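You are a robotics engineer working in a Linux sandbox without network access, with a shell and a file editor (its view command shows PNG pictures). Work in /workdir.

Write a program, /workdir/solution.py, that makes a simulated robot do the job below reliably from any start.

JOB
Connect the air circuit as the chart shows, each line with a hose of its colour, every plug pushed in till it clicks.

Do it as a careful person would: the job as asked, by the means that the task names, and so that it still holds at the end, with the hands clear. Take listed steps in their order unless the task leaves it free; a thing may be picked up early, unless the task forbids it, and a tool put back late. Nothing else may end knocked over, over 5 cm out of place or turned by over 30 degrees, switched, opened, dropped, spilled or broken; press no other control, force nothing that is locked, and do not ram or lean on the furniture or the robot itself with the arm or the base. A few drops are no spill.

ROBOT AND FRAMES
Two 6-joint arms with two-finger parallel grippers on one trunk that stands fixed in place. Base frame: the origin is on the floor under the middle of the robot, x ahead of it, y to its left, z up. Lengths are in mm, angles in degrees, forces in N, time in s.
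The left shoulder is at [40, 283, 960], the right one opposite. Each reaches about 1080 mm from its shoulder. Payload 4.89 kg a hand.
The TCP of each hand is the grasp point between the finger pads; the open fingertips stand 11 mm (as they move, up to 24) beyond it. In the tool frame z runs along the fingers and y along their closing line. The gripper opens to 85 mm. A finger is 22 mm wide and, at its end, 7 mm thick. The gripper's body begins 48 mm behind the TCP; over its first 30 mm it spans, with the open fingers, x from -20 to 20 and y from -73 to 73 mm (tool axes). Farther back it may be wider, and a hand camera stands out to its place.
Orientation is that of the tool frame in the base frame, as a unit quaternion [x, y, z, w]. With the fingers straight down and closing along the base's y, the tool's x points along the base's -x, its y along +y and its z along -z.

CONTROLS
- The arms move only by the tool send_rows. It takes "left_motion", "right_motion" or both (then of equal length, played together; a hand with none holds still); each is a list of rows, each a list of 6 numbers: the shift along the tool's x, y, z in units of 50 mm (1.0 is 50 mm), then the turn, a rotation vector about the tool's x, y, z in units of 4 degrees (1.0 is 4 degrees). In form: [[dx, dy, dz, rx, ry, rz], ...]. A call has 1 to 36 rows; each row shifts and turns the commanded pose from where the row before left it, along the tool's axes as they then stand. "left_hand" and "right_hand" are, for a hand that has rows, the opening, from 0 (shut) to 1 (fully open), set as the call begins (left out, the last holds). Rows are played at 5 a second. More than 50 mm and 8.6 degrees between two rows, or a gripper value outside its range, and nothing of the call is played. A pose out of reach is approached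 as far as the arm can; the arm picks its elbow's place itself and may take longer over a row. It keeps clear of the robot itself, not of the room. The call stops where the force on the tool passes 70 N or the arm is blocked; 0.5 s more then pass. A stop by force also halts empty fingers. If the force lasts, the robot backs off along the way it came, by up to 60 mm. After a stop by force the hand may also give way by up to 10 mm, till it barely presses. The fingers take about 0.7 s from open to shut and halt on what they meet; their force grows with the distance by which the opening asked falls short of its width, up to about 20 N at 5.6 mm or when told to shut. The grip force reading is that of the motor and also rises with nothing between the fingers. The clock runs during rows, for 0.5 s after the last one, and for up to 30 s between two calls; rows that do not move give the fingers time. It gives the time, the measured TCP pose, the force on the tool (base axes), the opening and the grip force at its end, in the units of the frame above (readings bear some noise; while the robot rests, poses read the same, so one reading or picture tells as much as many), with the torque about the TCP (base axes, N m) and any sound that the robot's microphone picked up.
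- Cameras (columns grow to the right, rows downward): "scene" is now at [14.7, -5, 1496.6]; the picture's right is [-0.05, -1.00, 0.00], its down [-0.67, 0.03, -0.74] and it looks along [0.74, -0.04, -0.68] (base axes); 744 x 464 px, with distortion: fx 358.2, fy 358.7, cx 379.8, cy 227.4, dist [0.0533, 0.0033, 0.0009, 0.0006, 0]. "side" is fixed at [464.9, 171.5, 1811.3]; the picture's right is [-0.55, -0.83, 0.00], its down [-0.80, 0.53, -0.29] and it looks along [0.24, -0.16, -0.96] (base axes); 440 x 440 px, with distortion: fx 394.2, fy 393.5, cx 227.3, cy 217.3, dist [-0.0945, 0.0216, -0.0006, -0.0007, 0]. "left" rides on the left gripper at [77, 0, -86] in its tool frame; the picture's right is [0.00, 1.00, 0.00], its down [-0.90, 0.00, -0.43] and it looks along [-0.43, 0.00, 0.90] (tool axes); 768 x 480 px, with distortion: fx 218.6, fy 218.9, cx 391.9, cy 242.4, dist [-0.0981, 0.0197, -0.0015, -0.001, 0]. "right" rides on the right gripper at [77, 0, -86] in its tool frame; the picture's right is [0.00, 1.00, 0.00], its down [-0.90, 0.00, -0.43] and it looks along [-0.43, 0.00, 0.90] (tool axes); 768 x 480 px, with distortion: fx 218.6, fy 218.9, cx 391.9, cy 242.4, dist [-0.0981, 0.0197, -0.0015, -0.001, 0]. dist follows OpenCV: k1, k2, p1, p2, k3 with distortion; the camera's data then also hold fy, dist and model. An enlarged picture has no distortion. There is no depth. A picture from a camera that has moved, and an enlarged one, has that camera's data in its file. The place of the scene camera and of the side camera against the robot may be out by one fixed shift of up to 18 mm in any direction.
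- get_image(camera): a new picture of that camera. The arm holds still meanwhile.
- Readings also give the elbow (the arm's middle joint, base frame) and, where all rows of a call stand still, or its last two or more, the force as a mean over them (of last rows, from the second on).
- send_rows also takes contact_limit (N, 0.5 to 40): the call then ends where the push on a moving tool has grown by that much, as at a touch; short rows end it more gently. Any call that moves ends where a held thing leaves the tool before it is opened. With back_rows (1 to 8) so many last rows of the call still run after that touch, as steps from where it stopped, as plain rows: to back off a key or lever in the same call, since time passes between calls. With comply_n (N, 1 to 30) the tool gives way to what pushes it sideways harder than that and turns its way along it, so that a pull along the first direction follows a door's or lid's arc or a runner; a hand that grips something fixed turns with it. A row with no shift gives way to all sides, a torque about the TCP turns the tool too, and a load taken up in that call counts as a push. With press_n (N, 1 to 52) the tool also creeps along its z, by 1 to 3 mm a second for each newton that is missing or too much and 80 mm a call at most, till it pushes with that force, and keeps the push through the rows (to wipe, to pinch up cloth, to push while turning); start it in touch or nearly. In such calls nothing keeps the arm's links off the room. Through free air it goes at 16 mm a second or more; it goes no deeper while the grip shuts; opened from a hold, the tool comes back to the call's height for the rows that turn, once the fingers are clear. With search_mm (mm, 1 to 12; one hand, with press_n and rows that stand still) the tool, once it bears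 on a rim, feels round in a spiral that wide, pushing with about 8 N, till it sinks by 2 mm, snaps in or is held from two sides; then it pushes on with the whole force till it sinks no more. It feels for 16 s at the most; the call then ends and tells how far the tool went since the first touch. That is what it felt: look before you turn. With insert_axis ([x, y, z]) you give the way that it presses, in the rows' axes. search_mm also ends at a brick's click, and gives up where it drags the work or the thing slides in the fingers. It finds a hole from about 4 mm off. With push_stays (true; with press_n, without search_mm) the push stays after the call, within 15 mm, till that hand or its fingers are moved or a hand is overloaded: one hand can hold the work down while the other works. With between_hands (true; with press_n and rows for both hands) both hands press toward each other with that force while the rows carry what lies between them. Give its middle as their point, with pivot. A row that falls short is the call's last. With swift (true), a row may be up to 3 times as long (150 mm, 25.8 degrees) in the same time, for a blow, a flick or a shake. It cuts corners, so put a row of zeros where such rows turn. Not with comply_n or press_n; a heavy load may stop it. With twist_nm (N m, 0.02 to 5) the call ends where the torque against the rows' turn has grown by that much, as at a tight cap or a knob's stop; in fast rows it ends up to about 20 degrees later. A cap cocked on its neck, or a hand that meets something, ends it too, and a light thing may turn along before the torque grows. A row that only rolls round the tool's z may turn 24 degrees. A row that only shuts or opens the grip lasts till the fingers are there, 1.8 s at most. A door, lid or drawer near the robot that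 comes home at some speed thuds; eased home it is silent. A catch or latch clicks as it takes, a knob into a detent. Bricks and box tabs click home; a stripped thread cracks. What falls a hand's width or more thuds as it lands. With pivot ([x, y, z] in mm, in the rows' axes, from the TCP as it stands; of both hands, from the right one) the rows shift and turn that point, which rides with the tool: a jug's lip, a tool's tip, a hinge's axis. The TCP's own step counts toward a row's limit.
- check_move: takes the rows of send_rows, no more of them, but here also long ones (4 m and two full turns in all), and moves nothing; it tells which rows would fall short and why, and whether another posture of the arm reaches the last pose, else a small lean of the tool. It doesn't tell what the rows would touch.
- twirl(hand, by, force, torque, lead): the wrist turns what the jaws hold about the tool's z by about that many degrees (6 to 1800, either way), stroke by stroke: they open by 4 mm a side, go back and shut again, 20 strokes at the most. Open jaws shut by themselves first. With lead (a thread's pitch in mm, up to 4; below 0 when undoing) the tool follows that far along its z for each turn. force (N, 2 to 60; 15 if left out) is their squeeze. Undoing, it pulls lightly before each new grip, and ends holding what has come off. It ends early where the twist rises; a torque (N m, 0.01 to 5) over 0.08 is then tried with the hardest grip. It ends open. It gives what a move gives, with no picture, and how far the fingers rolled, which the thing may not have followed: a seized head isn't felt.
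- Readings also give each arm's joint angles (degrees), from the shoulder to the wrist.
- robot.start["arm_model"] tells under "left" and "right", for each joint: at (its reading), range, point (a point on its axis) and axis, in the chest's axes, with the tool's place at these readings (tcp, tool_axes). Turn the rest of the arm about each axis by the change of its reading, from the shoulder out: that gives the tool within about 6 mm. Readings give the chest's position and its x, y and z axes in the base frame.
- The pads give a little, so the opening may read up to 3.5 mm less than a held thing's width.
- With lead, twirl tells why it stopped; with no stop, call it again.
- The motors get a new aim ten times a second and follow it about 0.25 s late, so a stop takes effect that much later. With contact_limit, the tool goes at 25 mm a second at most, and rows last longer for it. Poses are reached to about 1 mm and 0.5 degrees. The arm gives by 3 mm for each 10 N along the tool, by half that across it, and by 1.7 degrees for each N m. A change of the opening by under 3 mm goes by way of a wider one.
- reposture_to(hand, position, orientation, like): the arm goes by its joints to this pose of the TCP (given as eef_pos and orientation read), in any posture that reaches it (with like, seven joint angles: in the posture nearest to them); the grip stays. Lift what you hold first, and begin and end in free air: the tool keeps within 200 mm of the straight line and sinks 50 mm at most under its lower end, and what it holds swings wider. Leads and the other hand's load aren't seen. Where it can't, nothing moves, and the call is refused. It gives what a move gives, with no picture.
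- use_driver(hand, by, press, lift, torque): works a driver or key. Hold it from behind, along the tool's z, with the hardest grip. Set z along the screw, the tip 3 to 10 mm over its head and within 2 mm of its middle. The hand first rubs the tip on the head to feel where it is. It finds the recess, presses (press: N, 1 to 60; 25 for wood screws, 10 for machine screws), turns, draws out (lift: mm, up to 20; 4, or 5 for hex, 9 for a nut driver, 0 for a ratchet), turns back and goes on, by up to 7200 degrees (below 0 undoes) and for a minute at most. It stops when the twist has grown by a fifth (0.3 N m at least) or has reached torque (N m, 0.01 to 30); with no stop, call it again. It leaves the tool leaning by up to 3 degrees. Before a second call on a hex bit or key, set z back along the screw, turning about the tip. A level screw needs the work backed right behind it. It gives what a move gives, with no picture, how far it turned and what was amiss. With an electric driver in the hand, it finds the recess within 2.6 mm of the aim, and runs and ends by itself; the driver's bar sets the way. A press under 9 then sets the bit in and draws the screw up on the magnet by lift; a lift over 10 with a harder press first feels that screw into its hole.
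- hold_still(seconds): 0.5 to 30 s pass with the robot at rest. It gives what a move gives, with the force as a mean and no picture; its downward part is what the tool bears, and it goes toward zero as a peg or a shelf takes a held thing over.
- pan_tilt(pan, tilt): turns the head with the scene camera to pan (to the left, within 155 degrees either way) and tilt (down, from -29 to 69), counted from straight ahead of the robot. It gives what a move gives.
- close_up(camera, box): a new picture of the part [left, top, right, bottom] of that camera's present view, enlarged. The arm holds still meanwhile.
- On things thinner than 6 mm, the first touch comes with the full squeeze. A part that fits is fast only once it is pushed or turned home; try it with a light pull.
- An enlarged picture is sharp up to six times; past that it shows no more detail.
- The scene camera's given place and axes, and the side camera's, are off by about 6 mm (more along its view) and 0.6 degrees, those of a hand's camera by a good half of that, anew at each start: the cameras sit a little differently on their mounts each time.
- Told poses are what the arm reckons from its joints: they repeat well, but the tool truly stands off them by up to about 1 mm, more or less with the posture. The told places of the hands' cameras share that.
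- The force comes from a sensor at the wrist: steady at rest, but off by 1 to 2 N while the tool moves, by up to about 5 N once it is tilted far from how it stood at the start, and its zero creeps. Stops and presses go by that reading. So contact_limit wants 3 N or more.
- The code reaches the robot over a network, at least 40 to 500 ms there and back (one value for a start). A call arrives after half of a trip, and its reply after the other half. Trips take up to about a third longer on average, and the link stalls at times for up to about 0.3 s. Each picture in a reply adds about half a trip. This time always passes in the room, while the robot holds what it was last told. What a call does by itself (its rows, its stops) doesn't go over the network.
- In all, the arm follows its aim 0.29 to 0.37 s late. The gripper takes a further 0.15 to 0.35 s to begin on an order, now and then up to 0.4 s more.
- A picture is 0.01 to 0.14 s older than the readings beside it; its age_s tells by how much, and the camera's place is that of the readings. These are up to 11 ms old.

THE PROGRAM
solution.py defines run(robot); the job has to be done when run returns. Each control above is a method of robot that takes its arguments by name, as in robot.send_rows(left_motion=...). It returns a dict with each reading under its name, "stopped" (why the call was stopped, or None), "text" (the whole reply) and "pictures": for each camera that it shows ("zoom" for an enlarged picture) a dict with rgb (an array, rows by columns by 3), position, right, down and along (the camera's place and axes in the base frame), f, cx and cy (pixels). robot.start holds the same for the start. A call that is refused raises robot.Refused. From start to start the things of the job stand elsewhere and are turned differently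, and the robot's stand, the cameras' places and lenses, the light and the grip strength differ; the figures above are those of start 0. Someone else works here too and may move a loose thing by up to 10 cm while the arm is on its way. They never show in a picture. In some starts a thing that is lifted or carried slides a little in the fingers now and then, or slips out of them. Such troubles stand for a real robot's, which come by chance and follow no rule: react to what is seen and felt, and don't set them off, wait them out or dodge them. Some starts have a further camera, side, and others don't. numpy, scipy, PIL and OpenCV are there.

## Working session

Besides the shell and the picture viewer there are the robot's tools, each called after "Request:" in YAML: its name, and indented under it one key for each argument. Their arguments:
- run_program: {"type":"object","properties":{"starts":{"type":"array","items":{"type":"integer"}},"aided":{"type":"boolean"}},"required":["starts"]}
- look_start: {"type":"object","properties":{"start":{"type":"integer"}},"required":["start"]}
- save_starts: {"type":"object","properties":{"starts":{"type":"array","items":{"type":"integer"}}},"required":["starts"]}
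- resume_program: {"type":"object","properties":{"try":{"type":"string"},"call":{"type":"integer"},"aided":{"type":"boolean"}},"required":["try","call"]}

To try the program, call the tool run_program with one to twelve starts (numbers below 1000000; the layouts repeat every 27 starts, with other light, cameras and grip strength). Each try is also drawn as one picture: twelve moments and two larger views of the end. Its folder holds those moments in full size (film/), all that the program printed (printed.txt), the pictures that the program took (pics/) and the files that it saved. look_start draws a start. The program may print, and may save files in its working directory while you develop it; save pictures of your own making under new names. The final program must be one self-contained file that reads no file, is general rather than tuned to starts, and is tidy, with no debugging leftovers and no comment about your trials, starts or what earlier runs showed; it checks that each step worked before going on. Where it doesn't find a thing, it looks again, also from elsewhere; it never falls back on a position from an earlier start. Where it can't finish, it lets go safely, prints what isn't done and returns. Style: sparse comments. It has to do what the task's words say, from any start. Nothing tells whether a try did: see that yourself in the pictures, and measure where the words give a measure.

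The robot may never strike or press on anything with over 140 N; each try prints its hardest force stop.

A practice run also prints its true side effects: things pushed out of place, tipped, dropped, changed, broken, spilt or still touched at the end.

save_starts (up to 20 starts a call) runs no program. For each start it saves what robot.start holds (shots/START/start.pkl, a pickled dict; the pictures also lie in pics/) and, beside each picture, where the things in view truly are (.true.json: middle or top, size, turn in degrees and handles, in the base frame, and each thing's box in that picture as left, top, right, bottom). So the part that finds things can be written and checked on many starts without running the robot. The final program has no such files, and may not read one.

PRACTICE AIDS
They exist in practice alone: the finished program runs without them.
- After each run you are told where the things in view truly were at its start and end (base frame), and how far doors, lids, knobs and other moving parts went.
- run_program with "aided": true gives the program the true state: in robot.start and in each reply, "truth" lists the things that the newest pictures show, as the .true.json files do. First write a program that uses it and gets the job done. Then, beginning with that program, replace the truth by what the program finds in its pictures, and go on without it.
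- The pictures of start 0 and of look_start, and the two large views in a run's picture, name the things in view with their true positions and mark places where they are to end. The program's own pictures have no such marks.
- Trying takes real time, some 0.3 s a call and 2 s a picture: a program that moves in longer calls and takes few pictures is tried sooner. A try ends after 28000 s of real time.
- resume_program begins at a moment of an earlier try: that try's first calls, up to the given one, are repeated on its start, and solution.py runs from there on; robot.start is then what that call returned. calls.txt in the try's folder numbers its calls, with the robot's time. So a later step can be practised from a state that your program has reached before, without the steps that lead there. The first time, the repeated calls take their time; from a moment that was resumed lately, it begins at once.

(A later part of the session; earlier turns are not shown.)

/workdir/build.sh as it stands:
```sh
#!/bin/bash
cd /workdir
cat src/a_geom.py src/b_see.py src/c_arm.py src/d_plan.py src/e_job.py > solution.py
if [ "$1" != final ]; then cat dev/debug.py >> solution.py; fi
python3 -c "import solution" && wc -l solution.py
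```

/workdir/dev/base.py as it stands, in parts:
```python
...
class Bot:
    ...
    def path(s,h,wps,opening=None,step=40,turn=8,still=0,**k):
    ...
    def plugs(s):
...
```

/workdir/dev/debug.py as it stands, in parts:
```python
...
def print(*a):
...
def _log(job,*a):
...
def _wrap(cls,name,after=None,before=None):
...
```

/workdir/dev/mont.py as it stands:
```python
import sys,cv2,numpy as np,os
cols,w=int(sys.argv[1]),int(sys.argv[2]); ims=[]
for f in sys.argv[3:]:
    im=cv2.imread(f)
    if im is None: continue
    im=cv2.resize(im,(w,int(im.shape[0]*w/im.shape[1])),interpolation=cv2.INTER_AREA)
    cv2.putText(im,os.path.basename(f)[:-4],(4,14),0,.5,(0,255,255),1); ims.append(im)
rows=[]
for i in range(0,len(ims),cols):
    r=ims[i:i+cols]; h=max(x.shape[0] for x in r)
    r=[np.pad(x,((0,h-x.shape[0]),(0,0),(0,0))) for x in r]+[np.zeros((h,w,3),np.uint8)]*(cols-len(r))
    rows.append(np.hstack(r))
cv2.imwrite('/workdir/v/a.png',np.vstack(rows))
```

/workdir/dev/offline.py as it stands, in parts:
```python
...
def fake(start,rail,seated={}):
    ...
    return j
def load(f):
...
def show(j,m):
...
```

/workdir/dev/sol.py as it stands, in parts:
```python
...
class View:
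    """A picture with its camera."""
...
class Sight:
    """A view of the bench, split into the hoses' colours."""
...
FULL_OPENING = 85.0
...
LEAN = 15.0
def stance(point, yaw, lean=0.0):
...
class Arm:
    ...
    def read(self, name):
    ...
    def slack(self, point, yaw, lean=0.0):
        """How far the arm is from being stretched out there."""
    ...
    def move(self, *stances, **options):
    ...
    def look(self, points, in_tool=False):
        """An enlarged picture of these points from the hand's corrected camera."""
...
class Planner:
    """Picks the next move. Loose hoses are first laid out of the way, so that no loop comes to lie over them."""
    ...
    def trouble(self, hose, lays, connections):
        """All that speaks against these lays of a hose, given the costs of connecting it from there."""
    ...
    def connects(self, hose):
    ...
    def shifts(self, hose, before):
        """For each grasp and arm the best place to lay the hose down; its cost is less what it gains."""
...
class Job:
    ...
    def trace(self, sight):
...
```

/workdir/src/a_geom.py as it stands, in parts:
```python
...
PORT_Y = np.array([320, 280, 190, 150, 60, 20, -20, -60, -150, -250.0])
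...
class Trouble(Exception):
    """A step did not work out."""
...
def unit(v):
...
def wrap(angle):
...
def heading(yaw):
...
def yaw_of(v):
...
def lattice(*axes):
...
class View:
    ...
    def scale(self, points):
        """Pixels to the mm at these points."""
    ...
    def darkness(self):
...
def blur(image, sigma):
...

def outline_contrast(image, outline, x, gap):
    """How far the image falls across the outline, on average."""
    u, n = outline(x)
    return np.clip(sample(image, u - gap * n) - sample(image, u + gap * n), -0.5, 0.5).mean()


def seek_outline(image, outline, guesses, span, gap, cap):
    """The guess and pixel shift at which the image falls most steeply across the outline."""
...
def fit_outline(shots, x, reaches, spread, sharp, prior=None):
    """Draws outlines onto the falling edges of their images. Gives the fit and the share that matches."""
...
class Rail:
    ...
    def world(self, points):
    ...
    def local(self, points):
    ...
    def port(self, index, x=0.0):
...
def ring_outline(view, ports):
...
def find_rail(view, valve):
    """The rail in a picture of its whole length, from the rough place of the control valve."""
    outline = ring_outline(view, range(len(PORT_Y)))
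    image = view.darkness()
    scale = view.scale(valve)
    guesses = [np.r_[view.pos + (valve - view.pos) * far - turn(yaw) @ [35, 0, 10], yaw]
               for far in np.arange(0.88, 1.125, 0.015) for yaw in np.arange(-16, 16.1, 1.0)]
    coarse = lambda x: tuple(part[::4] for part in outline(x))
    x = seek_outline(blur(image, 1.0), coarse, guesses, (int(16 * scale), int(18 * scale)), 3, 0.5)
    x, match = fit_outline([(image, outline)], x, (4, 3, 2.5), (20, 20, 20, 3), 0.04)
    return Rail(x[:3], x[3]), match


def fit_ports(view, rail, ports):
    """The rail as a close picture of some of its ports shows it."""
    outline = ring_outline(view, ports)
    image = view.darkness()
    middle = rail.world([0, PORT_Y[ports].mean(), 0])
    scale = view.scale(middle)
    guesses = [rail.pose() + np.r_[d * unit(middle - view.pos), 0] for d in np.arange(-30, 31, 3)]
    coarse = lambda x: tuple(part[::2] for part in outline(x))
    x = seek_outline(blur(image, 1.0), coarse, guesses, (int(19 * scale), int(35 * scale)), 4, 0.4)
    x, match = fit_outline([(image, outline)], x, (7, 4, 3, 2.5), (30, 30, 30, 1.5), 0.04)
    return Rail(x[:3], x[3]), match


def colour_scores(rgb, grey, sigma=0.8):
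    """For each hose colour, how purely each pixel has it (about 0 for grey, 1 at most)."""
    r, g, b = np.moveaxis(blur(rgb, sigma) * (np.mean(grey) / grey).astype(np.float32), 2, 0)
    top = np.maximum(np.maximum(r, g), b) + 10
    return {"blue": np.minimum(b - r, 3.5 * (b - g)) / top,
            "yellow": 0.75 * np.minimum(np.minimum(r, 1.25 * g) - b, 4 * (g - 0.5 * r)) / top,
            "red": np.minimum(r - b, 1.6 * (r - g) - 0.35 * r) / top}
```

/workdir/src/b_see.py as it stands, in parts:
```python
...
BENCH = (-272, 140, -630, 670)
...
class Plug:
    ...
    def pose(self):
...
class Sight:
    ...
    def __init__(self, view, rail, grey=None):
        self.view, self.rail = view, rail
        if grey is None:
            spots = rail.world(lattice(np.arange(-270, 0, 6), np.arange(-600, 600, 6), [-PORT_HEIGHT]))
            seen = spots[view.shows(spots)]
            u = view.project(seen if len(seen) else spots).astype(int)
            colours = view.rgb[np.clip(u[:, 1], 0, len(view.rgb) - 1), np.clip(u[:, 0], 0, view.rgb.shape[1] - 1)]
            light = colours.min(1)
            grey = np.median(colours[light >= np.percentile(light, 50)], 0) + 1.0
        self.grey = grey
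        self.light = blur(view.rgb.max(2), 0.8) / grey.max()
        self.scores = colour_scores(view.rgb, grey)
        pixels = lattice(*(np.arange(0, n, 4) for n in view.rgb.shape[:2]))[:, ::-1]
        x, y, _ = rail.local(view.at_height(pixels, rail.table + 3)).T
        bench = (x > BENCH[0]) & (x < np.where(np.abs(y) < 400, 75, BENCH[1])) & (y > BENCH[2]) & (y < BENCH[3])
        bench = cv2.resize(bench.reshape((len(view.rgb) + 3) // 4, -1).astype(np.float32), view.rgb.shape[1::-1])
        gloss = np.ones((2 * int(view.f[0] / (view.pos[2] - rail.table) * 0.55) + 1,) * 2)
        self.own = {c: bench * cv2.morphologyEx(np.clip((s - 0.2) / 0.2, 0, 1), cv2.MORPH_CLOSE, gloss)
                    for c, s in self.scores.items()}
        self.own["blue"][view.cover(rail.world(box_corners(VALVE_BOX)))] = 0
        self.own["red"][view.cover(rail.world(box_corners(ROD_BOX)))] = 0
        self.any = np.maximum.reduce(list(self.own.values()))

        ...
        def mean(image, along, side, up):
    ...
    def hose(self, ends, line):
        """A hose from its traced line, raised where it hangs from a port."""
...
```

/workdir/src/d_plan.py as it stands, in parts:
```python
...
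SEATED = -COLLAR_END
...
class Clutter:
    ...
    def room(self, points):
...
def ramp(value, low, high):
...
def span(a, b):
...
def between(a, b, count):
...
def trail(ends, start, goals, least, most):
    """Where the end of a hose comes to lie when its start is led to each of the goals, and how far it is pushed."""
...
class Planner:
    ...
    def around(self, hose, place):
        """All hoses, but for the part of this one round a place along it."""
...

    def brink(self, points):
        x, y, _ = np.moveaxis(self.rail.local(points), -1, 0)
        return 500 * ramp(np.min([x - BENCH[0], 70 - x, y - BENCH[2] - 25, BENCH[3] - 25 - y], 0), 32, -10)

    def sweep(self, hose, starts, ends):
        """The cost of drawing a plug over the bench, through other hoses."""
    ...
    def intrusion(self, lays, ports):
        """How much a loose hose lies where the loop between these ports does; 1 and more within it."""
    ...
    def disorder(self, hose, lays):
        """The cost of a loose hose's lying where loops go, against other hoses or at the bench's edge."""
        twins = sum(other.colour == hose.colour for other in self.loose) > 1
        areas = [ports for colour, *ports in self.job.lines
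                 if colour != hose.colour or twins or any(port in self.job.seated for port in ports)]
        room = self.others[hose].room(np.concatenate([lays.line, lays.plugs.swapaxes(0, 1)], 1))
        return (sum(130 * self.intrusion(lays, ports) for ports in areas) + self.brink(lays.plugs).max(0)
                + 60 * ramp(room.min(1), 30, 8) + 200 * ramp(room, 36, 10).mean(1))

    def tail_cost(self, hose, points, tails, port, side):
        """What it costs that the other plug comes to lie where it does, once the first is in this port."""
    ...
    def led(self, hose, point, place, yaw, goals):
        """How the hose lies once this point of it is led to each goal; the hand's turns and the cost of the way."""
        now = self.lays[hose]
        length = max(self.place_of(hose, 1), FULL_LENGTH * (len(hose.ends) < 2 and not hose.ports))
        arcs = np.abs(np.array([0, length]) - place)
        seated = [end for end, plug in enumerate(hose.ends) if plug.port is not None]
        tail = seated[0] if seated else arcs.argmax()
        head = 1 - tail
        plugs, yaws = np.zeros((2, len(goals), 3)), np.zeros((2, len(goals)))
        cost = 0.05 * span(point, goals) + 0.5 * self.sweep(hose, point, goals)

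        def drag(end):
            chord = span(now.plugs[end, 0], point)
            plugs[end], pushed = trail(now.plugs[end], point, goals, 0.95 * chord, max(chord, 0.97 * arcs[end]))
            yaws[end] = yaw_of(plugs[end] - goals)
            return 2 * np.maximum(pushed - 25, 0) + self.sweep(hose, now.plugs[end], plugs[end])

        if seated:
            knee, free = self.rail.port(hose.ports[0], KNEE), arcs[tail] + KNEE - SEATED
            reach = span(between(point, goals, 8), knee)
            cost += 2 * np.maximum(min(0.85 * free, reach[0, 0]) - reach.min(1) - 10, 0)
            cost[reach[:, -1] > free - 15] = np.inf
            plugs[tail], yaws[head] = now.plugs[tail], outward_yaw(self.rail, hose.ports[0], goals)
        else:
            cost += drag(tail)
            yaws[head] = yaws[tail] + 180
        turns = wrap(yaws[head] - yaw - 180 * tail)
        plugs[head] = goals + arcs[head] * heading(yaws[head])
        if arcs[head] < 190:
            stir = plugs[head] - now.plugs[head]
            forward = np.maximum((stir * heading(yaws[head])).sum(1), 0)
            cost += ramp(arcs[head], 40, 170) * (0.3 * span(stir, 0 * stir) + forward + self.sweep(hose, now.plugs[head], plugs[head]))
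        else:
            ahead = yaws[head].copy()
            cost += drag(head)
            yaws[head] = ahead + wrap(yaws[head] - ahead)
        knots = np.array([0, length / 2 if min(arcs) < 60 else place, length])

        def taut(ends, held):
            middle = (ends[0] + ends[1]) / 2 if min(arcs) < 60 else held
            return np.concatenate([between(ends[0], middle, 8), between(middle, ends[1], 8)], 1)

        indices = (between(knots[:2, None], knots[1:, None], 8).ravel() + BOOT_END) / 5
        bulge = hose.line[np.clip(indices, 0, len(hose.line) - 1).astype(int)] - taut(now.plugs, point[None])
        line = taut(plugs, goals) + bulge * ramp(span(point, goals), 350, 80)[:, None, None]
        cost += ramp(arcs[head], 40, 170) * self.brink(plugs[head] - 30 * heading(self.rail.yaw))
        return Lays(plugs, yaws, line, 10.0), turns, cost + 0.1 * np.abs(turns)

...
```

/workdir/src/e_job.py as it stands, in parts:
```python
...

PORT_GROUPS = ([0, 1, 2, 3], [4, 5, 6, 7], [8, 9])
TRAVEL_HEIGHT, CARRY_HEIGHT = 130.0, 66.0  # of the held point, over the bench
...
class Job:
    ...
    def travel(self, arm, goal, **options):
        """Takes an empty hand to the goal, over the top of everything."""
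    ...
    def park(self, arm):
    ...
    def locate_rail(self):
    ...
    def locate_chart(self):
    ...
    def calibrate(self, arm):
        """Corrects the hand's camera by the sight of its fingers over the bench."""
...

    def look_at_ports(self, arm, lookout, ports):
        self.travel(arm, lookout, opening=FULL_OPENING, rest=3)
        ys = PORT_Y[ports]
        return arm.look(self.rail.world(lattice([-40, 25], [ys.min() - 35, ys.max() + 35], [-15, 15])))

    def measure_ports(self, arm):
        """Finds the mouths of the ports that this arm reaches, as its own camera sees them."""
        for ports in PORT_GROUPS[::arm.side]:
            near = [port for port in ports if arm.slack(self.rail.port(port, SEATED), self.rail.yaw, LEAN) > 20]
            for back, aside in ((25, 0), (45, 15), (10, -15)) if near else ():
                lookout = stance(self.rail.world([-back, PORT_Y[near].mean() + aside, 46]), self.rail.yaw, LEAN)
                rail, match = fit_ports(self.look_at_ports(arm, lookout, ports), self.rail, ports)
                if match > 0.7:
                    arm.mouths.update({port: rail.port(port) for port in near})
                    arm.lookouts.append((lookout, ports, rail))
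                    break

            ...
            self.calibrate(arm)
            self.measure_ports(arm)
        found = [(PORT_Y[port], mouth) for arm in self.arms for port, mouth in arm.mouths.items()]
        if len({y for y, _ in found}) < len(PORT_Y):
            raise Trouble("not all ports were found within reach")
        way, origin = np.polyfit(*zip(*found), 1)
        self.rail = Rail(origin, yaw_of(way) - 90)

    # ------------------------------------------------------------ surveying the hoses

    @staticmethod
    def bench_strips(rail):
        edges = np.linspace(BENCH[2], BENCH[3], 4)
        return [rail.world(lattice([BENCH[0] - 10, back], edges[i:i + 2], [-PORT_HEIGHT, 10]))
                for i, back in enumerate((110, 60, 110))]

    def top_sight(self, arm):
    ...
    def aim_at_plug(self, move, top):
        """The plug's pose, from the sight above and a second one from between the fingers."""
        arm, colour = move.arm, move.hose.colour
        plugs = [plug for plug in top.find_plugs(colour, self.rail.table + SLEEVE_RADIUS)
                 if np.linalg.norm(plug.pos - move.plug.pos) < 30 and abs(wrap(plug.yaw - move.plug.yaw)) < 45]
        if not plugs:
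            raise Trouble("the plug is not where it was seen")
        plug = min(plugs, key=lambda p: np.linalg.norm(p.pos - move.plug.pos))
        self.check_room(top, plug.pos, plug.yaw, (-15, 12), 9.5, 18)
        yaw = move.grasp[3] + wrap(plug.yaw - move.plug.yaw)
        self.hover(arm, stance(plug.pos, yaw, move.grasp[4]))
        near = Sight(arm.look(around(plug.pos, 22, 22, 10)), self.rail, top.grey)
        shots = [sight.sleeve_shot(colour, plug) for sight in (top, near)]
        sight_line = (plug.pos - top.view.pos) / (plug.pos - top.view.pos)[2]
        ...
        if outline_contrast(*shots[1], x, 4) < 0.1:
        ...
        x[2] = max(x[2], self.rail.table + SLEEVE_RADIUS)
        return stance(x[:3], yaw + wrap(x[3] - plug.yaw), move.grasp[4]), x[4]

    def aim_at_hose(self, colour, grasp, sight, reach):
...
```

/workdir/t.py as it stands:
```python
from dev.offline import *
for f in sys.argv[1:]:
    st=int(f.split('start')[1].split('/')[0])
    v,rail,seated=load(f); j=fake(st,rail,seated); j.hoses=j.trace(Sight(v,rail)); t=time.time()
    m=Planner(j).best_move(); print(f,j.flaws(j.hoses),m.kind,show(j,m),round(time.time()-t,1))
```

View /workdir/v/a.png

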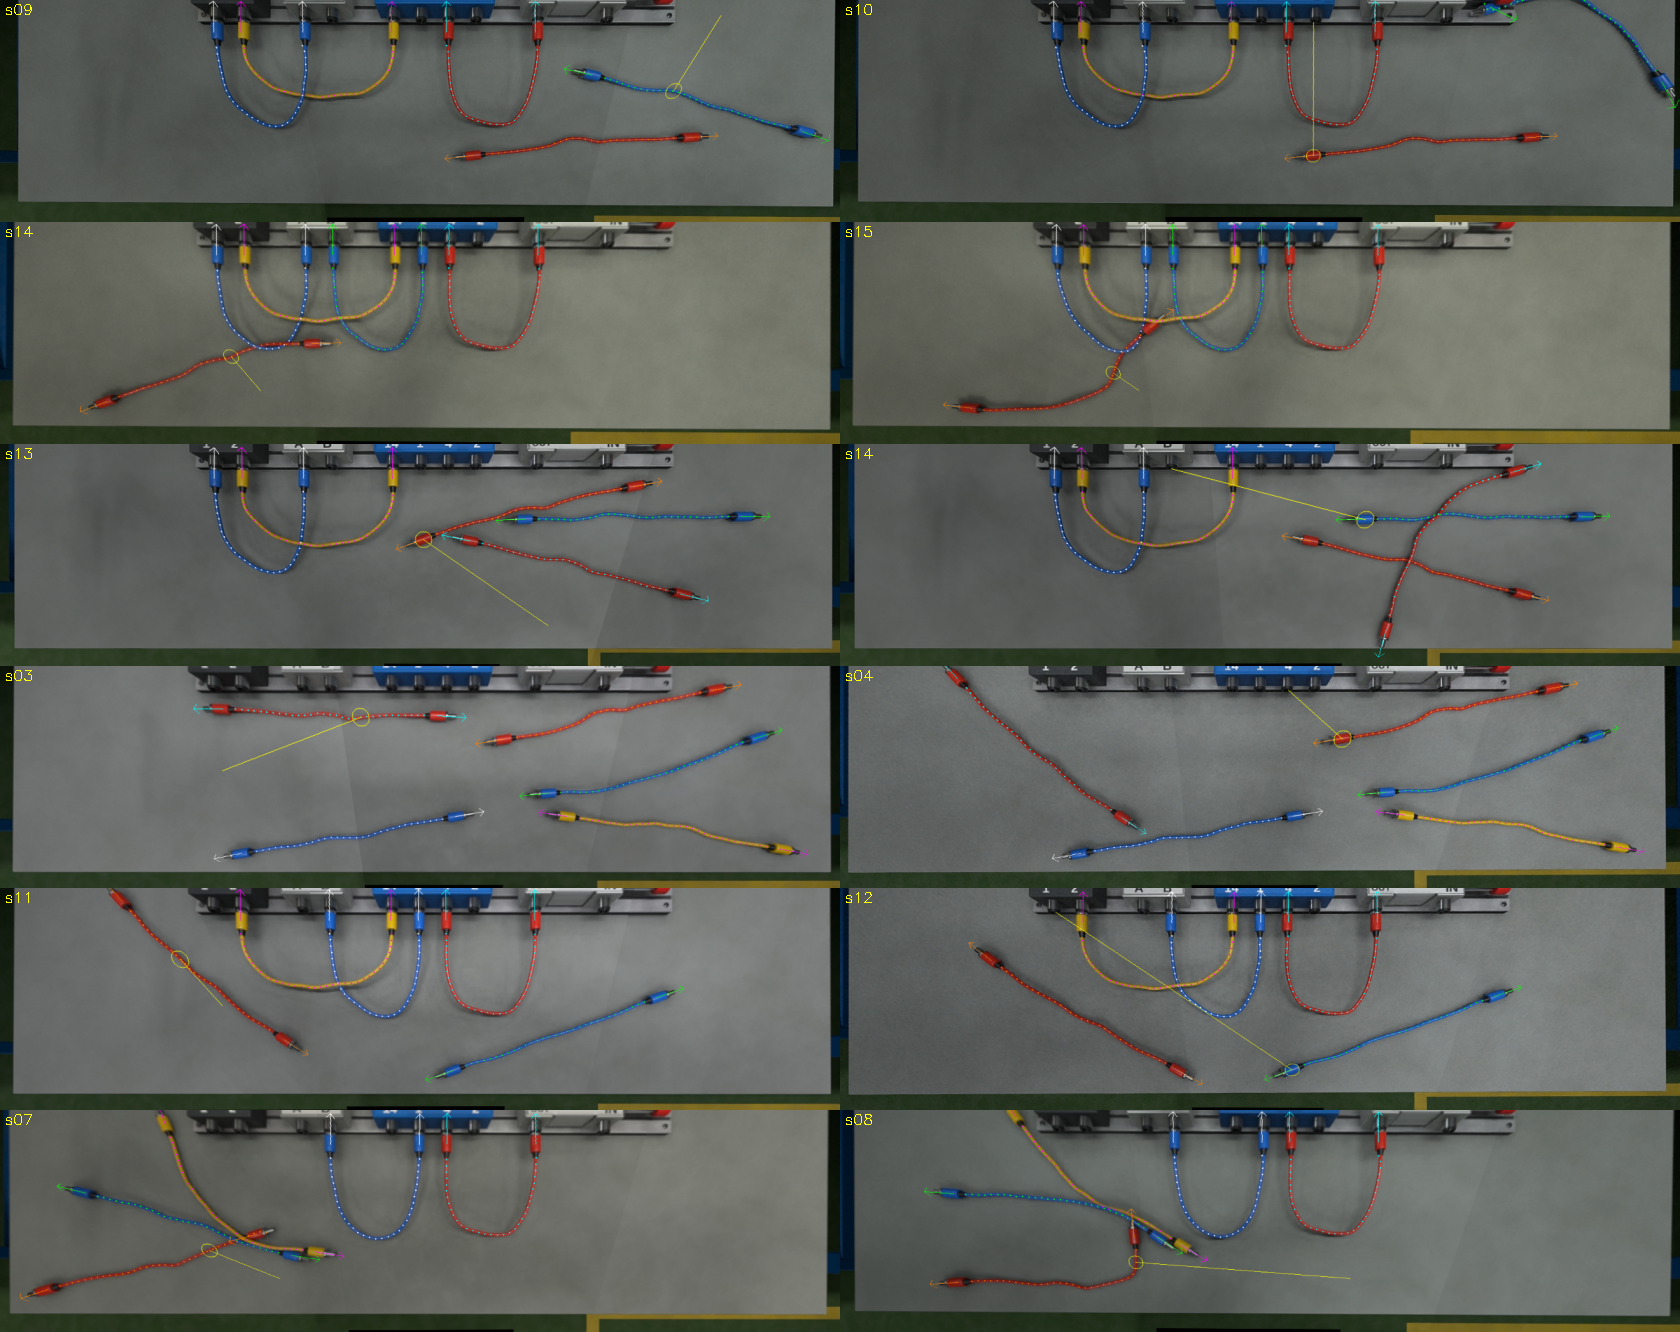

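```bash
cd /workdir; cp -r src old/src_v15; python3 - <<'E'
def sub(f,a,b):
    s=open(f).read(); assert s.count(a)==1,(f,a,s.count(a)); open(f,'w').write(s.replace(a,b))
P='src/d_plan.py'
sub(P,'''    def brink(self, points):
        x, y, _ = np.moveaxis(self.rail.local(points), -1, 0)
        return 500 * ramp(np.min([x - BENCH[0], 70 - x, y - BENCH[2] - 25, BENCH[3] - 25 - y], 0), 32, -10)
''','''    def brink(self, points, spare=0.0):
        """The cost of lying at the bench's edge, on the rail or far back."""
        x, y, _ = np.moveaxis(self.rail.local(points), -1, 0)
        off_rail = np.maximum(18 - x, np.abs(y) - 360)
        margin = np.min([x - BENCH[0], 70 - x, y - BENCH[2] - 25, BENCH[3] - 25 - y, off_rail], 0)
        return 500 * ramp(margin + spare, 32, -10)
''')
sub(P,'''        return (sum(130 * self.intrusion(lays, ports) for ports in areas) + self.brink(lays.plugs).max(0)
                + 60 * ramp(room.min(1), 30, 8) + 200 * ramp(room, 36, 10).mean(1))
''','''        return (sum(130 * self.intrusion(lays, ports) for ports in areas)
                + np.maximum(self.brink(lays.plugs).max(0), self.brink(lays.line, 10).max(1))
                + 60 * ramp(room.min(1), 30, 8) + 200 * ramp(room, 36, 10).mean(1))
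''')
sub(P,'''        cost = 0.05 * span(point, goals) + 0.5 * self.sweep(hose, point, goals)

        def drag(end):
            chord = span(now.plugs[end, 0], point)
            plugs[end], pushed = trail(now.plugs[end], point, goals, 0.95 * chord, max(chord, 0.97 * arcs[end]))
            yaws[end] = yaw_of(plugs[end] - goals)
            return 2 * np.maximum(pushed - 25, 0) + self.sweep(hose, now.plugs[end], plugs[end])
''','''        # A hose that touches another kinks if it is pushed, and winds round it if it is lifted from under it.
        push_cost = 3 + 9 * ramp(self.others[hose].room(hose.line).min(), 25, 10)
        crossing = ramp(self.others[hose].room(between(point, goals, 24)).min(1), 18, 8)
        cost = 0.05 * span(point, goals) + 0.5 * self.sweep(hose, point, goals) + 450 * crossing * (hose.covered > 0)

        def drag(end):
            chord = span(now.plugs[end, 0], point)
            plugs[end], pushed = trail(now.plugs[end], point, goals, 0.95 * chord, max(chord, (chord + arcs[end]) / 2))
            yaws[end] = yaw_of(plugs[end] - goals)
            return push_cost * np.maximum(pushed - 15, 0) + self.sweep(hose, now.plugs[end], plugs[end])
''')
sub(P,'''            cost += ramp(arcs[head], 40, 170) * (0.3 * span(stir, 0 * stir) + forward + self.sweep(hose, now.plugs[head], plugs[head]))
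''','''            cost += ramp(arcs[head], 40, 170) * (0.3 * span(now.plugs[head], plugs[head]) + push_cost / 3 * forward
                                                 + self.sweep(hose, now.plugs[head], plugs[head]))
''')
sub(P,'''            stir = plugs[head] - now.plugs[head]
            forward = np.maximum((stir * heading(yaws[head])).sum(1), 0)
''','''            forward = np.maximum(((plugs[head] - now.plugs[head]) * heading(yaws[head])).sum(1), 0)
''')
sub(P,'''        line = taut(plugs, goals) + bulge * ramp(span(point, goals), 350, 80)[:, None, None]
''','''        swing = yaw_of(plugs[1] - plugs[0]) - yaw_of(now.plugs[1] - now.plugs[0])
        line = taut(plugs, goals) + bulge[..., :2] @ np.stack([heading(swing), heading(swing + 90)], 1)
''')
sub(P,'''        cost += ramp(arcs[head], 40, 170) * self.brink(plugs[head] - 30 * heading(self.rail.yaw))
''','''        cost += ramp(arcs[head], 40, 170) * self.brink(between(now.plugs[head], plugs[head], 4)[:, 2:], -25).max(1)
''')
sub('src/b_see.py','bench = (x > BENCH[0]) & (x < np.where(np.abs(y) < 400, 75, BENCH[1])) & (y > BENCH[2]) & (y < BENCH[3])',
 'back = np.where(np.abs(y) < 400, 75, BENCH[1])\n        bench = (x > BENCH[0] - 30) & (x < back) & (y > BENCH[2]) & (y < BENCH[3])')
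J='src/e_job.py'
sub(J,'lattice([BENCH[0] - 10, back]','lattice([BENCH[0] - 20, back]')
sub(J,'''        return stance(x[:3], yaw + wrap(x[3] - plug.yaw), move.grasp[4]), x[4]
''','''        tip = np.clip(x[4] - np.clip(x[4], -5, 5), -15, 8) * (move.kind == "connect")
        return stance(x[:3], yaw + wrap(x[3] - plug.yaw), move.grasp[4] + tip), x[4] - tip
''')
sub(J,'''"""The plug's pose, from the sight above and a second one from between the fingers."""''',
'''"""The grasp and the plug's pitch in it, from the sight above and a second one from between the fingers."""''')
s=open(J).read(); a=s.index('    def measure_ports'); b=s.index('    # ------------------------------------------------------------ surveying')
s=s[:a]+'''    def refine_rail(self, arm):
        """Corrects the rail's rough place by the control valve, as the hand's camera sees it."""
        for back, aside, height in ((10, 0, 65), (-10, 25, 80), (25, -25, 80), (0, 0, 110)):
            lookout = stance(self.rail.world([-back, aside, height]), self.rail.yaw, LEAN)
            rail, match = fit_ports(self.look_at_ports(arm, lookout, VALVE_PORTS, 25), self.rail, VALVE_PORTS, 36)
            if match > 0.7:
                self.rail = rail
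                return
        raise Trouble("the control valve's ports were not found")

    def measure_ports(self, arm):
        """Finds the mouths of the ports that this arm reaches, as its own camera sees them."""
        for ports in PORT_GROUPS[::arm.side]:
            near = [port for port in ports if arm.slack(self.rail.port(port, SEATED), self.rail.yaw, LEAN) > 20]
            if not near:
                continue
            for back, aside in ((22, 0), (10, 15), (10, -15)):
                lookout = stance(self.rail.world([-back, PORT_Y[near].mean() + aside, 46]), self.rail.yaw, LEAN)
                rail, match = fit_ports(self.look_at_ports(arm, lookout, ports), self.rail, ports, 6)
                if match > 0.65 and max(np.linalg.norm(rail.port(p) - self.rail.port(p)) for p in near) < 5:
                    break
            else:
                rail = self.rail
            arm.mouths.update({port: rail.port(port) for port in near})
            arm.lookouts.append((lookout, ports, rail))

    def prepare(self):
        for arm in self.arms:
            self.park(arm)
        self.locate_rail()
        self.locate_chart()
        for arm in sorted(self.arms, key=lambda arm: -arm.side * self.rail.origin[1]):
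            self.calibrate(arm)
            if self.rail is self.seen_rail:
                self.refine_rail(arm)
            self.measure_ports(arm)
        found = [(PORT_Y[port], mouth) for arm in self.arms for port, mouth in arm.mouths.items()]
        if len({y for y, _ in found}) < len(PORT_Y):
            raise Trouble("not all ports are within reach")
        way, origin = np.polyfit(*zip(*found), 1)
        self.rail = Rail(origin, yaw_of(way) - 90)

'''+s[b:]
open(J,'w').write(s)
sub(J,'''    def look_at_ports(self, arm, lookout, ports):
        self.travel(arm, lookout, opening=FULL_OPENING, rest=3)
        ys = PORT_Y[ports]
        return arm.look(self.rail.world(lattice([-40, 25], [ys.min() - 35, ys.max() + 35], [-15, 15])))
''','''    def look_at_ports(self, arm, lookout, ports, margin=0):
        self.travel(arm, lookout, opening=FULL_OPENING, rest=3)
        middle = np.array([-8, PORT_Y[ports].mean(), 0])
        return arm.look(self.rail.world(around(middle, 32 + margin, np.ptp(PORT_Y[ports]) / 2 + 35 + margin, 15)))
''')
sub(J,'PORT_GROUPS = ([0, 1, 2, 3], [4, 5, 6, 7], [8, 9])','VALVE_PORTS = [4, 5, 6, 7]\nPORT_GROUPS = ([0, 1, 2, 3], VALVE_PORTS, [8, 9])')
G='src/a_geom.py'
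s=open(G).read(); a=s.index('def fit_ports'); b=s.index('def colour_scores')
s=s[:a]+'''def fit_ports(view, rail, ports, doubt):
    """The rail, whose place is known to within doubt, as a close picture of some of its ports shows it."""
    outline = ring_outline(view, ports)
    image = view.darkness()
    middle = rail.world([0, PORT_Y[ports].mean(), 0])
    guesses = [rail.pose() + np.r_[d * unit(middle - view.pos), 0] for d in np.arange(-doubt, doubt + 1, 3)]
    reach = int(doubt * view.scale(middle))
    x = seek_outline(blur(image, 1.0), thinned(outline, 2), guesses, (reach, reach), 4, 0.4)
    x, match = fit_outline([(image, outline)], x, (7, 4, 3, 2.5), np.array([1, 1, 1, 0.04]) * doubt, 0.04)
    return Rail(x[:3], x[3]), match


'''+s[b:]
open(G,'w').write(s)
sub(G,'''    coarse = lambda x: tuple(part[::4] for part in outline(x))
    x = seek_outline(blur(image, 1.0), coarse, guesses,''','''    x = seek_outline(blur(image, 1.0), thinned(outline, 4), guesses,''')
sub(G,'''def outline_contrast(''','''def thinned(outline, step):
    return lambda x: tuple(part[::step] for part in outline(x))


def outline_contrast(''')
E
cat runs/015_start12164/pics/011_zoom.json; cat dev/calib5.py | head -30
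```

```text
{"position": [712.7, 183.9, 894.8], "right": [-0.0097, 1.0, -0.0017], "down": [0.7612, 0.0085, 0.6485], "along": [0.6484, 0.005, -0.7612], "f": 459.4, "cx": 372.3, "cy": 225.4, "age_s": 0.05}exec(open('dev/calib2.py').read().split('def tr(')[0])
import dev.toy as T
rng=np.random.default_rng(1)
t=T.Toy(0,rng); t.rail=rail=Rail(np.zeros(3),0.)
D=[]
while len(D)<120:
    g=np.array([rng.uniform(-240,-50),rng.uniform(-120,500),0]); tl=g+337*heading(90+rng.uniform(-35,35))
    if not -245<tl[0]<-10: continue
    h=dict(c='red',p=np.linspace(g[:2],tl[:2],18)+rng.normal(0,.5,(18,2)),ports=[None,None])
    t.lead(h,stance(g,yaw_of(g-tl)),[stance(rail.port(5,-90),0),stance(rail.port(5,-15),0)]); h['ports'][0]=5; t.settle(h)
    D.append((g,tl,np.r_[h['p'][-1],0]))
G,TL,RS=map(np.array,zip(*D))
def model(x,G,TL,port):
    r,a=trail(TL,G,rail.port(port,-x[0])[None],x[1],x[2]); r,b=trail(r,rail.port(port,-x[0]),rail.port(port,-x[3])[None],x[4],x[5]); return r,a+b
from scipy.optimize import minimize
f=lambda x:np.sqrt(25+span(model(x,G,TL,5)[0],RS)**2).mean()
r=minimize(f,[185,230,325,55,260,283],method='Powell'); print(r.x,r.fun,f([185,230,325,55,260,283]))
for x in (r.x,[240,230,325,55,260,283],[240,230,340,55,260,283]):
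  E=np.array([np.r_[(model(x,g[None],tl[None],p)[0][0]-t2)[:2]*(1,np.sign(t2[1]-PORT_Y[p]))] for g,tl,p,t2,*_ in S]); print(f(x),np.median(E,0),np.median(abs(E),0))
e=model(r.x,G,TL,5)[0]-RS; k=np.argsort(-span(e,0*e))[:8]; print(np.c_[G[k,:2],TL[k,:2],RS[k,:2],e[k,:2],model(r.x,G,TL,5)[1][k]].round())
```

```bash
cd /workdir; cat > t2.py <<'E'
import os; os.environ['OMP_NUM_THREADS']='1'; os.environ['OPENBLAS_NUM_THREADS']='1'
import glob,json
from dev.offline import *
cv2.setNumThreads(1)
RY=[-70,-70,-20,-20,-70,-120,-120,-70,-20,30,30,80,-20,80,-20,-20,-70,-20,-20,30,80,30,-70,30,-120,-70,-20]
def one(d):
    st=int(d.split('start')[1]); true=Rail(np.array([903.5 if st%27 in(4,6,24,25) else 853.7,RY[st%27],778.2]),0.); rng=np.random.default_rng(st); out=[]
    for f in sorted(glob.glob(d+'/pics/0[0-4]*_zoom.json')):
        p=json.load(open(f)); c=true.local(p['position'])
        if not(c[2]<160 and c[0]>-175 and abs(p['along'][0]-.65)<.05 and abs(p['along'][1])<.05): continue
        p['rgb']=cv2.imread(f[:-4]+'png')[:,:,::-1]; v=View(p)
        if v.f[0]>900: continue
        g=min(PORT_GROUPS,key=lambda g:abs(PORT_Y[g].mean()-c[1]))
        ref,m0=fit_ports(v,true,g,9)
        r=f'{st} {g[0]} cam{c[[0,2]].round()} ref {m0:.2f} {(ref.pose()-true.pose()).round(1)}'
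        bad=m0<.7
        for k in range(3):
            big=g==VALVE_PORTS
            t=time.time(); pr=Rail(ref.origin+unit(rng.normal(size=3))*(32 if big else 3),rng.normal(0,1 if big else .15))
            ra,m=fit_ports(v,pr,g,36 if big else 6); e=np.linalg.norm(ra.port(g[1])-ref.port(g[1]))
            r+=f' | {m:.2f} {e:.1f} {time.time()-t:.1f}s'; bad|=e>1 or m<.7
        out.append(('BAD ' if bad else 'ok ')+r)
    return out
from multiprocessing import Pool
R=sum(Pool(2).map(one,sorted(glob.glob('runs/01[45]_*'))),[])
print('\n'.join(r for r in R if 'BAD' in r)); print(len(R),R[:3])
E
time python3 t2.py
```

```text
BAD 16 0 cam[-134.  115.] ref 0.84 [-3.3 -3.3  3.4  0.2] | 0.67 5.7 0.2s | 0.84 0.0 0.1s | 0.84 0.0 0.1s
BAD 12164 0 cam[-161.  117.] ref 0.48 [-2.3  1.2 -4.   0.1] | 0.44 0.4 0.2s | 0.47 0.2 0.2s | 0.46 0.3 0.2s
BAD 12164 4 cam[-137.  116.] ref 0.94 [ 3.4  1.8 -2.3 -0.2] | 0.95 0.0 1.1s | 0.69 2.3 1.5s | 0.95 0.0 1.3s
107 ['ok 0 0 cam[-127.  141.] ref 0.98 [-1.3  1.2  1.6  0.3] | 0.98 0.0 0.1s | 0.98 0.0 0.1s | 0.98 0.0 0.1s', 'ok 0 4 cam[-125.  142.] ref 0.99 [-2.5  1.1  1.5  0.2] | 0.99 0.0 1.0s | 0.99 0.0 1.3s | 0.99 0.0 1.0s', 'ok 0 8 cam[-122.  141.] ref 0.98 [ 2.3 -3.1  1.5  0. ] | 0.98 0.0 0.1s | 0.98 0.0 0.1s | 0.98 0.0 0.1s']
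real	1m35.747s
user	2m58.946s
sys	0m3.283s
```

```bash
cd /workdir; python3 - <<'E'
J='src/e_job.py'
s=open(J).read(); a=s.index('    def look_at_ports'); b=s.index('    def prepare')
s=s[:a]+'''    def look_at_ports(self, arm, lookout, ports, doubt=6):
        self.travel(arm, lookout, opening=FULL_OPENING, rest=3)
        middle = np.array([-8, PORT_Y[ports].mean(), 0])
        return arm.look(self.rail.world(around(middle, 26 + doubt, np.ptp(PORT_Y[ports]) / 2 + 30 + doubt, 15)))

    def sight_ports(self, arm, ports, places, doubt):
        """Looks from one place after the other till the ports are clear. Gives the best match, lookout and rail."""
        fits = []
        for place in places:
            lookout = stance(self.rail.world(place), self.rail.yaw, LEAN)
            rail, match = fit_ports(self.look_at_ports(arm, lookout, ports, doubt), self.rail, ports, doubt)
            fits.append((match, lookout, rail))
            if match > 0.85:
                break
        return max(fits, key=lambda fit: fit[0])

    def refine_rail(self, arm):
        """Corrects the rail's rough place by the control valve, as the hand's camera sees it."""
        match, _, rail = self.sight_ports(arm, VALVE_PORTS, ((-10, 0, 65), (5, 25, 80), (-25, -25, 80)), 36)
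        if match < 0.55:
            raise Trouble("the control valve's ports were not found")
        self.rail = rail

    def measure_ports(self, arm):
        """Finds the mouths of the ports that this arm reaches, as its own camera sees them."""
        for ports in PORT_GROUPS[::arm.side]:
            near = [port for port in ports if arm.slack(self.rail.port(port, SEATED), self.rail.yaw, LEAN) > 20]
            if near:
                y = PORT_Y[near].mean()
                match, lookout, rail = self.sight_ports(arm, ports, ((-22, y, 46), (-12, y + 15, 52), (-12, y - 15, 52)), 6)
                if match < 0.65:
                    rail = self.rail
                arm.mouths.update({port: rail.port(port) for port in near})
                arm.lookouts.append((lookout, ports, rail))

'''+s[b:]
open(J,'w').write(s)
E
cat >> dev/debug.py <<'E'
_wrap(Job,'sight_ports',lambda j,r,a,p,*x:_log(j,'  ports',a.hand,p[0],round(r[0],2),r[2].pose()))
E
./build.sh; python3 t.py runs/015_start8110/s{06,07,08,14,17,18,21,24,27,28}.pkl runs/014_start25/s09.pkl runs/014_start12/s06.pkl runs/014_start15/s14.pkl | cut -c1-220; python3 dev/toy.py "range(47)"
```

```text
1822 solution.py
runs/015_start8110/s06.pkl 0 shift ('right', 'blue', 'hose', array([ -41. , -194.4,  -33. ]), array([-107.1,    0. ]), (array([-175., -150.,  -31.]), array([-70.9,   0. ])), -577.0) 1.3
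runs/015_start8110/s07.pkl 0 shift ('left', 'red', 'plug', array([-98.5, -13.3, -31. ]), array([-110.3,    0. ]), (array([-235.,  -30.,  -31.]), array([-65.2,   0. ])), -320.0) 1.1
runs/015_start8110/s08.pkl 0 connect ('right', 'red', 'plug', array([-175.1,   32. ,  -31. ]), array([-81.3,  15. ]), 8, 28.0) 0.0
runs/015_start8110/s14.pkl 0 shift ('right', 'red', 'plug', array([-279.6, -262.1,  -31. ]), array([-7.9,  0. ]), (array([-175., -570.,  -31.]), array([64.1,  0. ])), -677.0) 0.4
runs/015_start8110/s17.pkl 0 shift ('right', 'red', 'hose', array([-150., -322.,  -33.]), array([-145.8,    0. ]), (array([-215., -330.,  -31.]), array([-82.2,   0. ])), -511.0) 0.6
runs/015_start8110/s18.pkl 0 shift ('right', 'red', 'plug', array([-276.3, -141.9,  -31. ]), array([64.2,  0. ]), (array([-175.,   -0.,  -31.]), array([98.4,  0. ])), -617.0) 0.7
runs/015_start8110/s21.pkl 0 shift ('right', 'red', 'hose', array([-298.4, -203. ,  -33. ]), array([90.9,  0. ]), (array([-195.,  -30.,  -31.]), array([103.7,   0. ])), -563.0) 0.7
runs/015_start8110/s24.pkl 1 shift ('right', 'red', 'plug', array([-198.2, -568.7,  -31. ]), array([-90.5,   0. ]), (array([  25., -480.,  -31.]), array([11.9,  0. ])), -1133.0) 0.6
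runs/015_start8110/s27.pkl 0 shift ('right', 'red', 'plug', array([-220.6, -225.2,  -31. ]), array([15.5,  0. ]), (array([-215., -450.,  -31.]), array([67.7,  0. ])), -802.0) 0.5
runs/015_start8110/s28.pkl 0 shift ('left', 'red', 'plug', array([-197.1,   33.4,  -31. ]), array([38.7,  0. ]), (array([-195.,  -30.,  -31.]), array([94.9,  0. ])), -566.0) 0.7
runs/014_start25/s09.pkl 0 shift ('right', 'blue', 'plug', array([ -68.7, -249.1,  -31. ]), array([-103.6,    0. ]), (array([-215., -120.,  -31.]), array([-80.4,   0. ])), -130.0) 0.6
runs/014_start12/s06.pkl 0 shift ('right', 'blue', 'plug', array([-142.1,  -96.1,  -31. ]), array([107.8,   0. ]), (array([-235., -150.,  -31.]), array([129.6,   0. ])), -521.0) 1.4
runs/014_start15/s14.pkl 0 shift ('left', 'red', 'hose', array([-161.5,  317.4,  -33. ]), array([109.4,   0. ]), (array([-215.,  330.,  -31.]), array([95.8,  0. ])), -740.0) 0.2
0 ok 17 hhsCChCCssCCsCCCC x-235 12s
1 ok 11 CCCCsCCCCCC x-233 3s
2 ok 13 CCsCCsCCCCsCC x-235 5s
3 ok 17 sshsCCCCsssCCCCCC x-238 14s
4 ok 15 sCCsssCCCCCCsCC x-235 9s
5 ok 10 CCCCCCCCCC x-253 1s
6 ok 16 ssCCshCCCChCCsCC x-256 7s
7 ok 13 sCCCCsCCCCsCC x-235 5s
8 ok 12 ssCCCCCCCCCC x-246 5s
9 ok 17 sshsCCsCChCCCCsCC x-242 11s
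10 ok 13 hCCsCCCCCCsCC x-235 5s
11 ok 13 sCCsCCsCCCCCC x-230 5s
12 ok 16 ssCCssCCsCCCCsCC x-255 10s
13 ok 11 CCsCCCCCCCC x-237 2s
14 ok 15 sCCsCCsCCsCCsCC x-235 7s
15 ok 16 ssCCsCCsCCsCCsCC x-235 11s
16 ok 12 sCCsCCCCCCCC x-228 6s
17 ok 10 CCCCCCCCCC x-230 1s
18 ok 17 ssCCsCChsCCssCCCC x-235 10s
19 ok 12 sCCCChCCCCCC x-235 4s
20 ok 17 hhhCCCCsshhCCCCCC x-236 13s
21 ok 13 hshCCCCCCCCCC x-240 8s
22 ok 11 hCCCCCCCCCC x-211 3s
23 ok 10 CCCCCCCCCC x-224 1s
24 ok 12 ssCCCCCCCCCC x-240 6s
25 ok 15 CCCCssCChsCCsCC x-240 6s
26 ok 14 sCCshCCsCCCCCC x-235 9s
27 ok 16 hshCCsCCsCCCCsCC x-235 11s
28 ok 13 ssCCCCsCCCCCC x-235 6s
29 ok 15 hCCssCCsCCsCCCC x-242 8s
30 ok 12 sCCsCCCCCCCC x-241 4s
31 ok 16 hsCCsCCshCCCCsCC x-242 10s
32 ok 12 CCsCCCCCCsCC x-235 3s
33 ok 15 ssCCsCCsCCCCsCC x-239 6s
34 ok 14 sCCssCCCCsCCCC x-235 7s
35 ok 12 ssCCCCCCCCCC x-235 4s
36 ok 13 CCsCChhCCCCCC x-237 5s
37 ok 13 CChsCCCCCCsCC x-235 3s
38 ok 13 ssCCCCsCCCCCC x-235 6s
39 ok 13 CCsssCCCCCCCC x-235 5s
40 ok 14 sssCCCCCCsCCCC x-235 7s
41 ok 17 ssssCCCCsCCsCCsCC x-235 11s
42 ok 14 hsssCCCCCCCCCC x-235 8s
43 ok 15 shsCCCCsCChCCCC x-235 9s
44 ok 13 hCCsCCsCCCCCC x-231 6s
45 ok 13 sCCsCCsCCCCCC x-235 5s
46 ok 15 ssssCCCCCCsCCCC x-235 8s
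```

```bash
cd /workdir; cat > dev/why.py <<'E'
import sys; sys.path.insert(0,'/workdir')
from dev.offline import *
f=sys.argv[1]; st=int(f.split('start')[1].split('/')[0])
v,rail,seated=load(f); j=fake(st,rail,seated); j.hoses=j.trace(Sight(v,rail)); P=Planner(j)
for h in P.begun+P.loose:
    c=sorted(P.connects(h),key=lambda m:m.cost); b=P.trouble(h,P.lays[h],([m.cost] for m in c))[0]
    print(h.colour,h.ports,'covered',h.covered,'before',round(b),[rail.local(e.pos)[:2].round() for e in h.ends])
    for m in c[:2]+sorted(P.shifts(h,b),key=lambda m:m.cost)[:4]: print('   ',m.kind,show(j,m))
E
python3 dev/why.py runs/015_start8110/s06.pkl | sed 's/array//g'; python3 dev/mont.py 1 1100 runs/015_start8110/s06.png
```

```text
blue [] covered 2 before 1009 [([ -30., -145.]), ([ -71., -477.])]
    connect ('right', 'blue', 'plug', ([ -70.9, -477.1,  -31. ]), ([-91.7,  15. ]), 5, 1757.0)
    connect ('left', 'blue', 'plug', ([ -29.5, -144.7,  -31. ]), ([78.9, 15. ]), 3, inf)
    shift ('right', 'blue', 'hose', ([ -41. , -194.4,  -33. ]), ([-107.1,    0. ]), (([-175., -150.,  -31.]), ([-70.9,   0. ])), -577.0)
    shift ('right', 'blue', 'hose', ([ -41. , -194.4,  -33. ]), ([72.9,  0. ]), (([-175., -150.,  -31.]), ([109.1,   0. ])), -577.0)
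    shift ('right', 'blue', 'hose', ([ -50.3, -228.1,  -33. ]), ([-106.1,    0. ]), (([-155., -240.,  -31.]), ([-70.4,   0. ])), -524.0)
    shift ('right', 'blue', 'hose', ([ -50.3, -228.1,  -33. ]), ([73.9,  0. ]), (([-155., -240.,  -31.]), ([109.6,   0. ])), -524.0)
red [] covered 0 before 600 [([-175.,   31.]), ([-224.,  365.])]
    connect ('right', 'red', 'plug', ([-175.3,   31.2,  -31. ]), ([-80.7,  15. ]), 8, 1346.0)
    connect ('left', 'red', 'plug', ([-175.3,   31.2,  -31. ]), ([-80.7,  15. ]), 8, 1382.0)
    shift ('left', 'red', 'plug', ([-175.3,   31.2,  -31. ]), ([99.3,  0. ]), (([-175.,   -0.,  -31.]), ([97.7,  0. ])), 1.0)
    shift ('left', 'red', 'plug', ([-175.3,   31.2,  -31. ]), ([-80.7,   0. ]), (([-175.,   -0.,  -31.]), ([-82.3,   0. ])), 1.0)
    shift ('left', 'red', 'plug', ([-224.4,  365.4,  -31. ]), ([98.8,  0. ]), (([-235.,  480.,  -31.]), ([97.5,  0. ])), 4.0)
    shift ('left', 'red', 'plug', ([-224.4,  365.4,  -31. ]), ([-81.2,   0. ]), (([-235.,  480.,  -31.]), ([-82.5,   0. ])), 4.0)
red [] covered 0 before 1045 [([ -39., -354.]), ([-104.,  -27.])]
    connect ('right', 'red', 'plug', ([ -39.4, -354.4,  -31. ]), ([-64.7,  15. ]), 9, 782.0)
    connect ('left', 'red', 'plug', ([-103.7,  -26.8,  -31. ]), ([88.3, 15. ]), 6, 938.0)
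    shift ('right', 'red', 'plug', ([-103.7,  -26.8,  -31. ]), ([88.3,  0. ]), (([-235., -120.,  -31.]), ([129.3,   0. ])), -346.0)
    shift ('right', 'red', 'plug', ([-103.7,  -26.8,  -31. ]), ([-91.7,   0. ]), (([-235., -120.,  -31.]), ([-50.7,   0. ])), -346.0)
    shift ('left', 'red', 'plug', ([-103.7,  -26.8,  -31. ]), ([-91.7,   0. ]), (([-235., -120.,  -31.]), ([-50.7,   0. ])), -342.0)
    shift ('left', 'red', 'plug', ([-103.7,  -26.8,  -31. ]), ([88.3,  0. ]), (([-235., -120.,  -31.]), ([129.3,   0. ])), -333.0)
```

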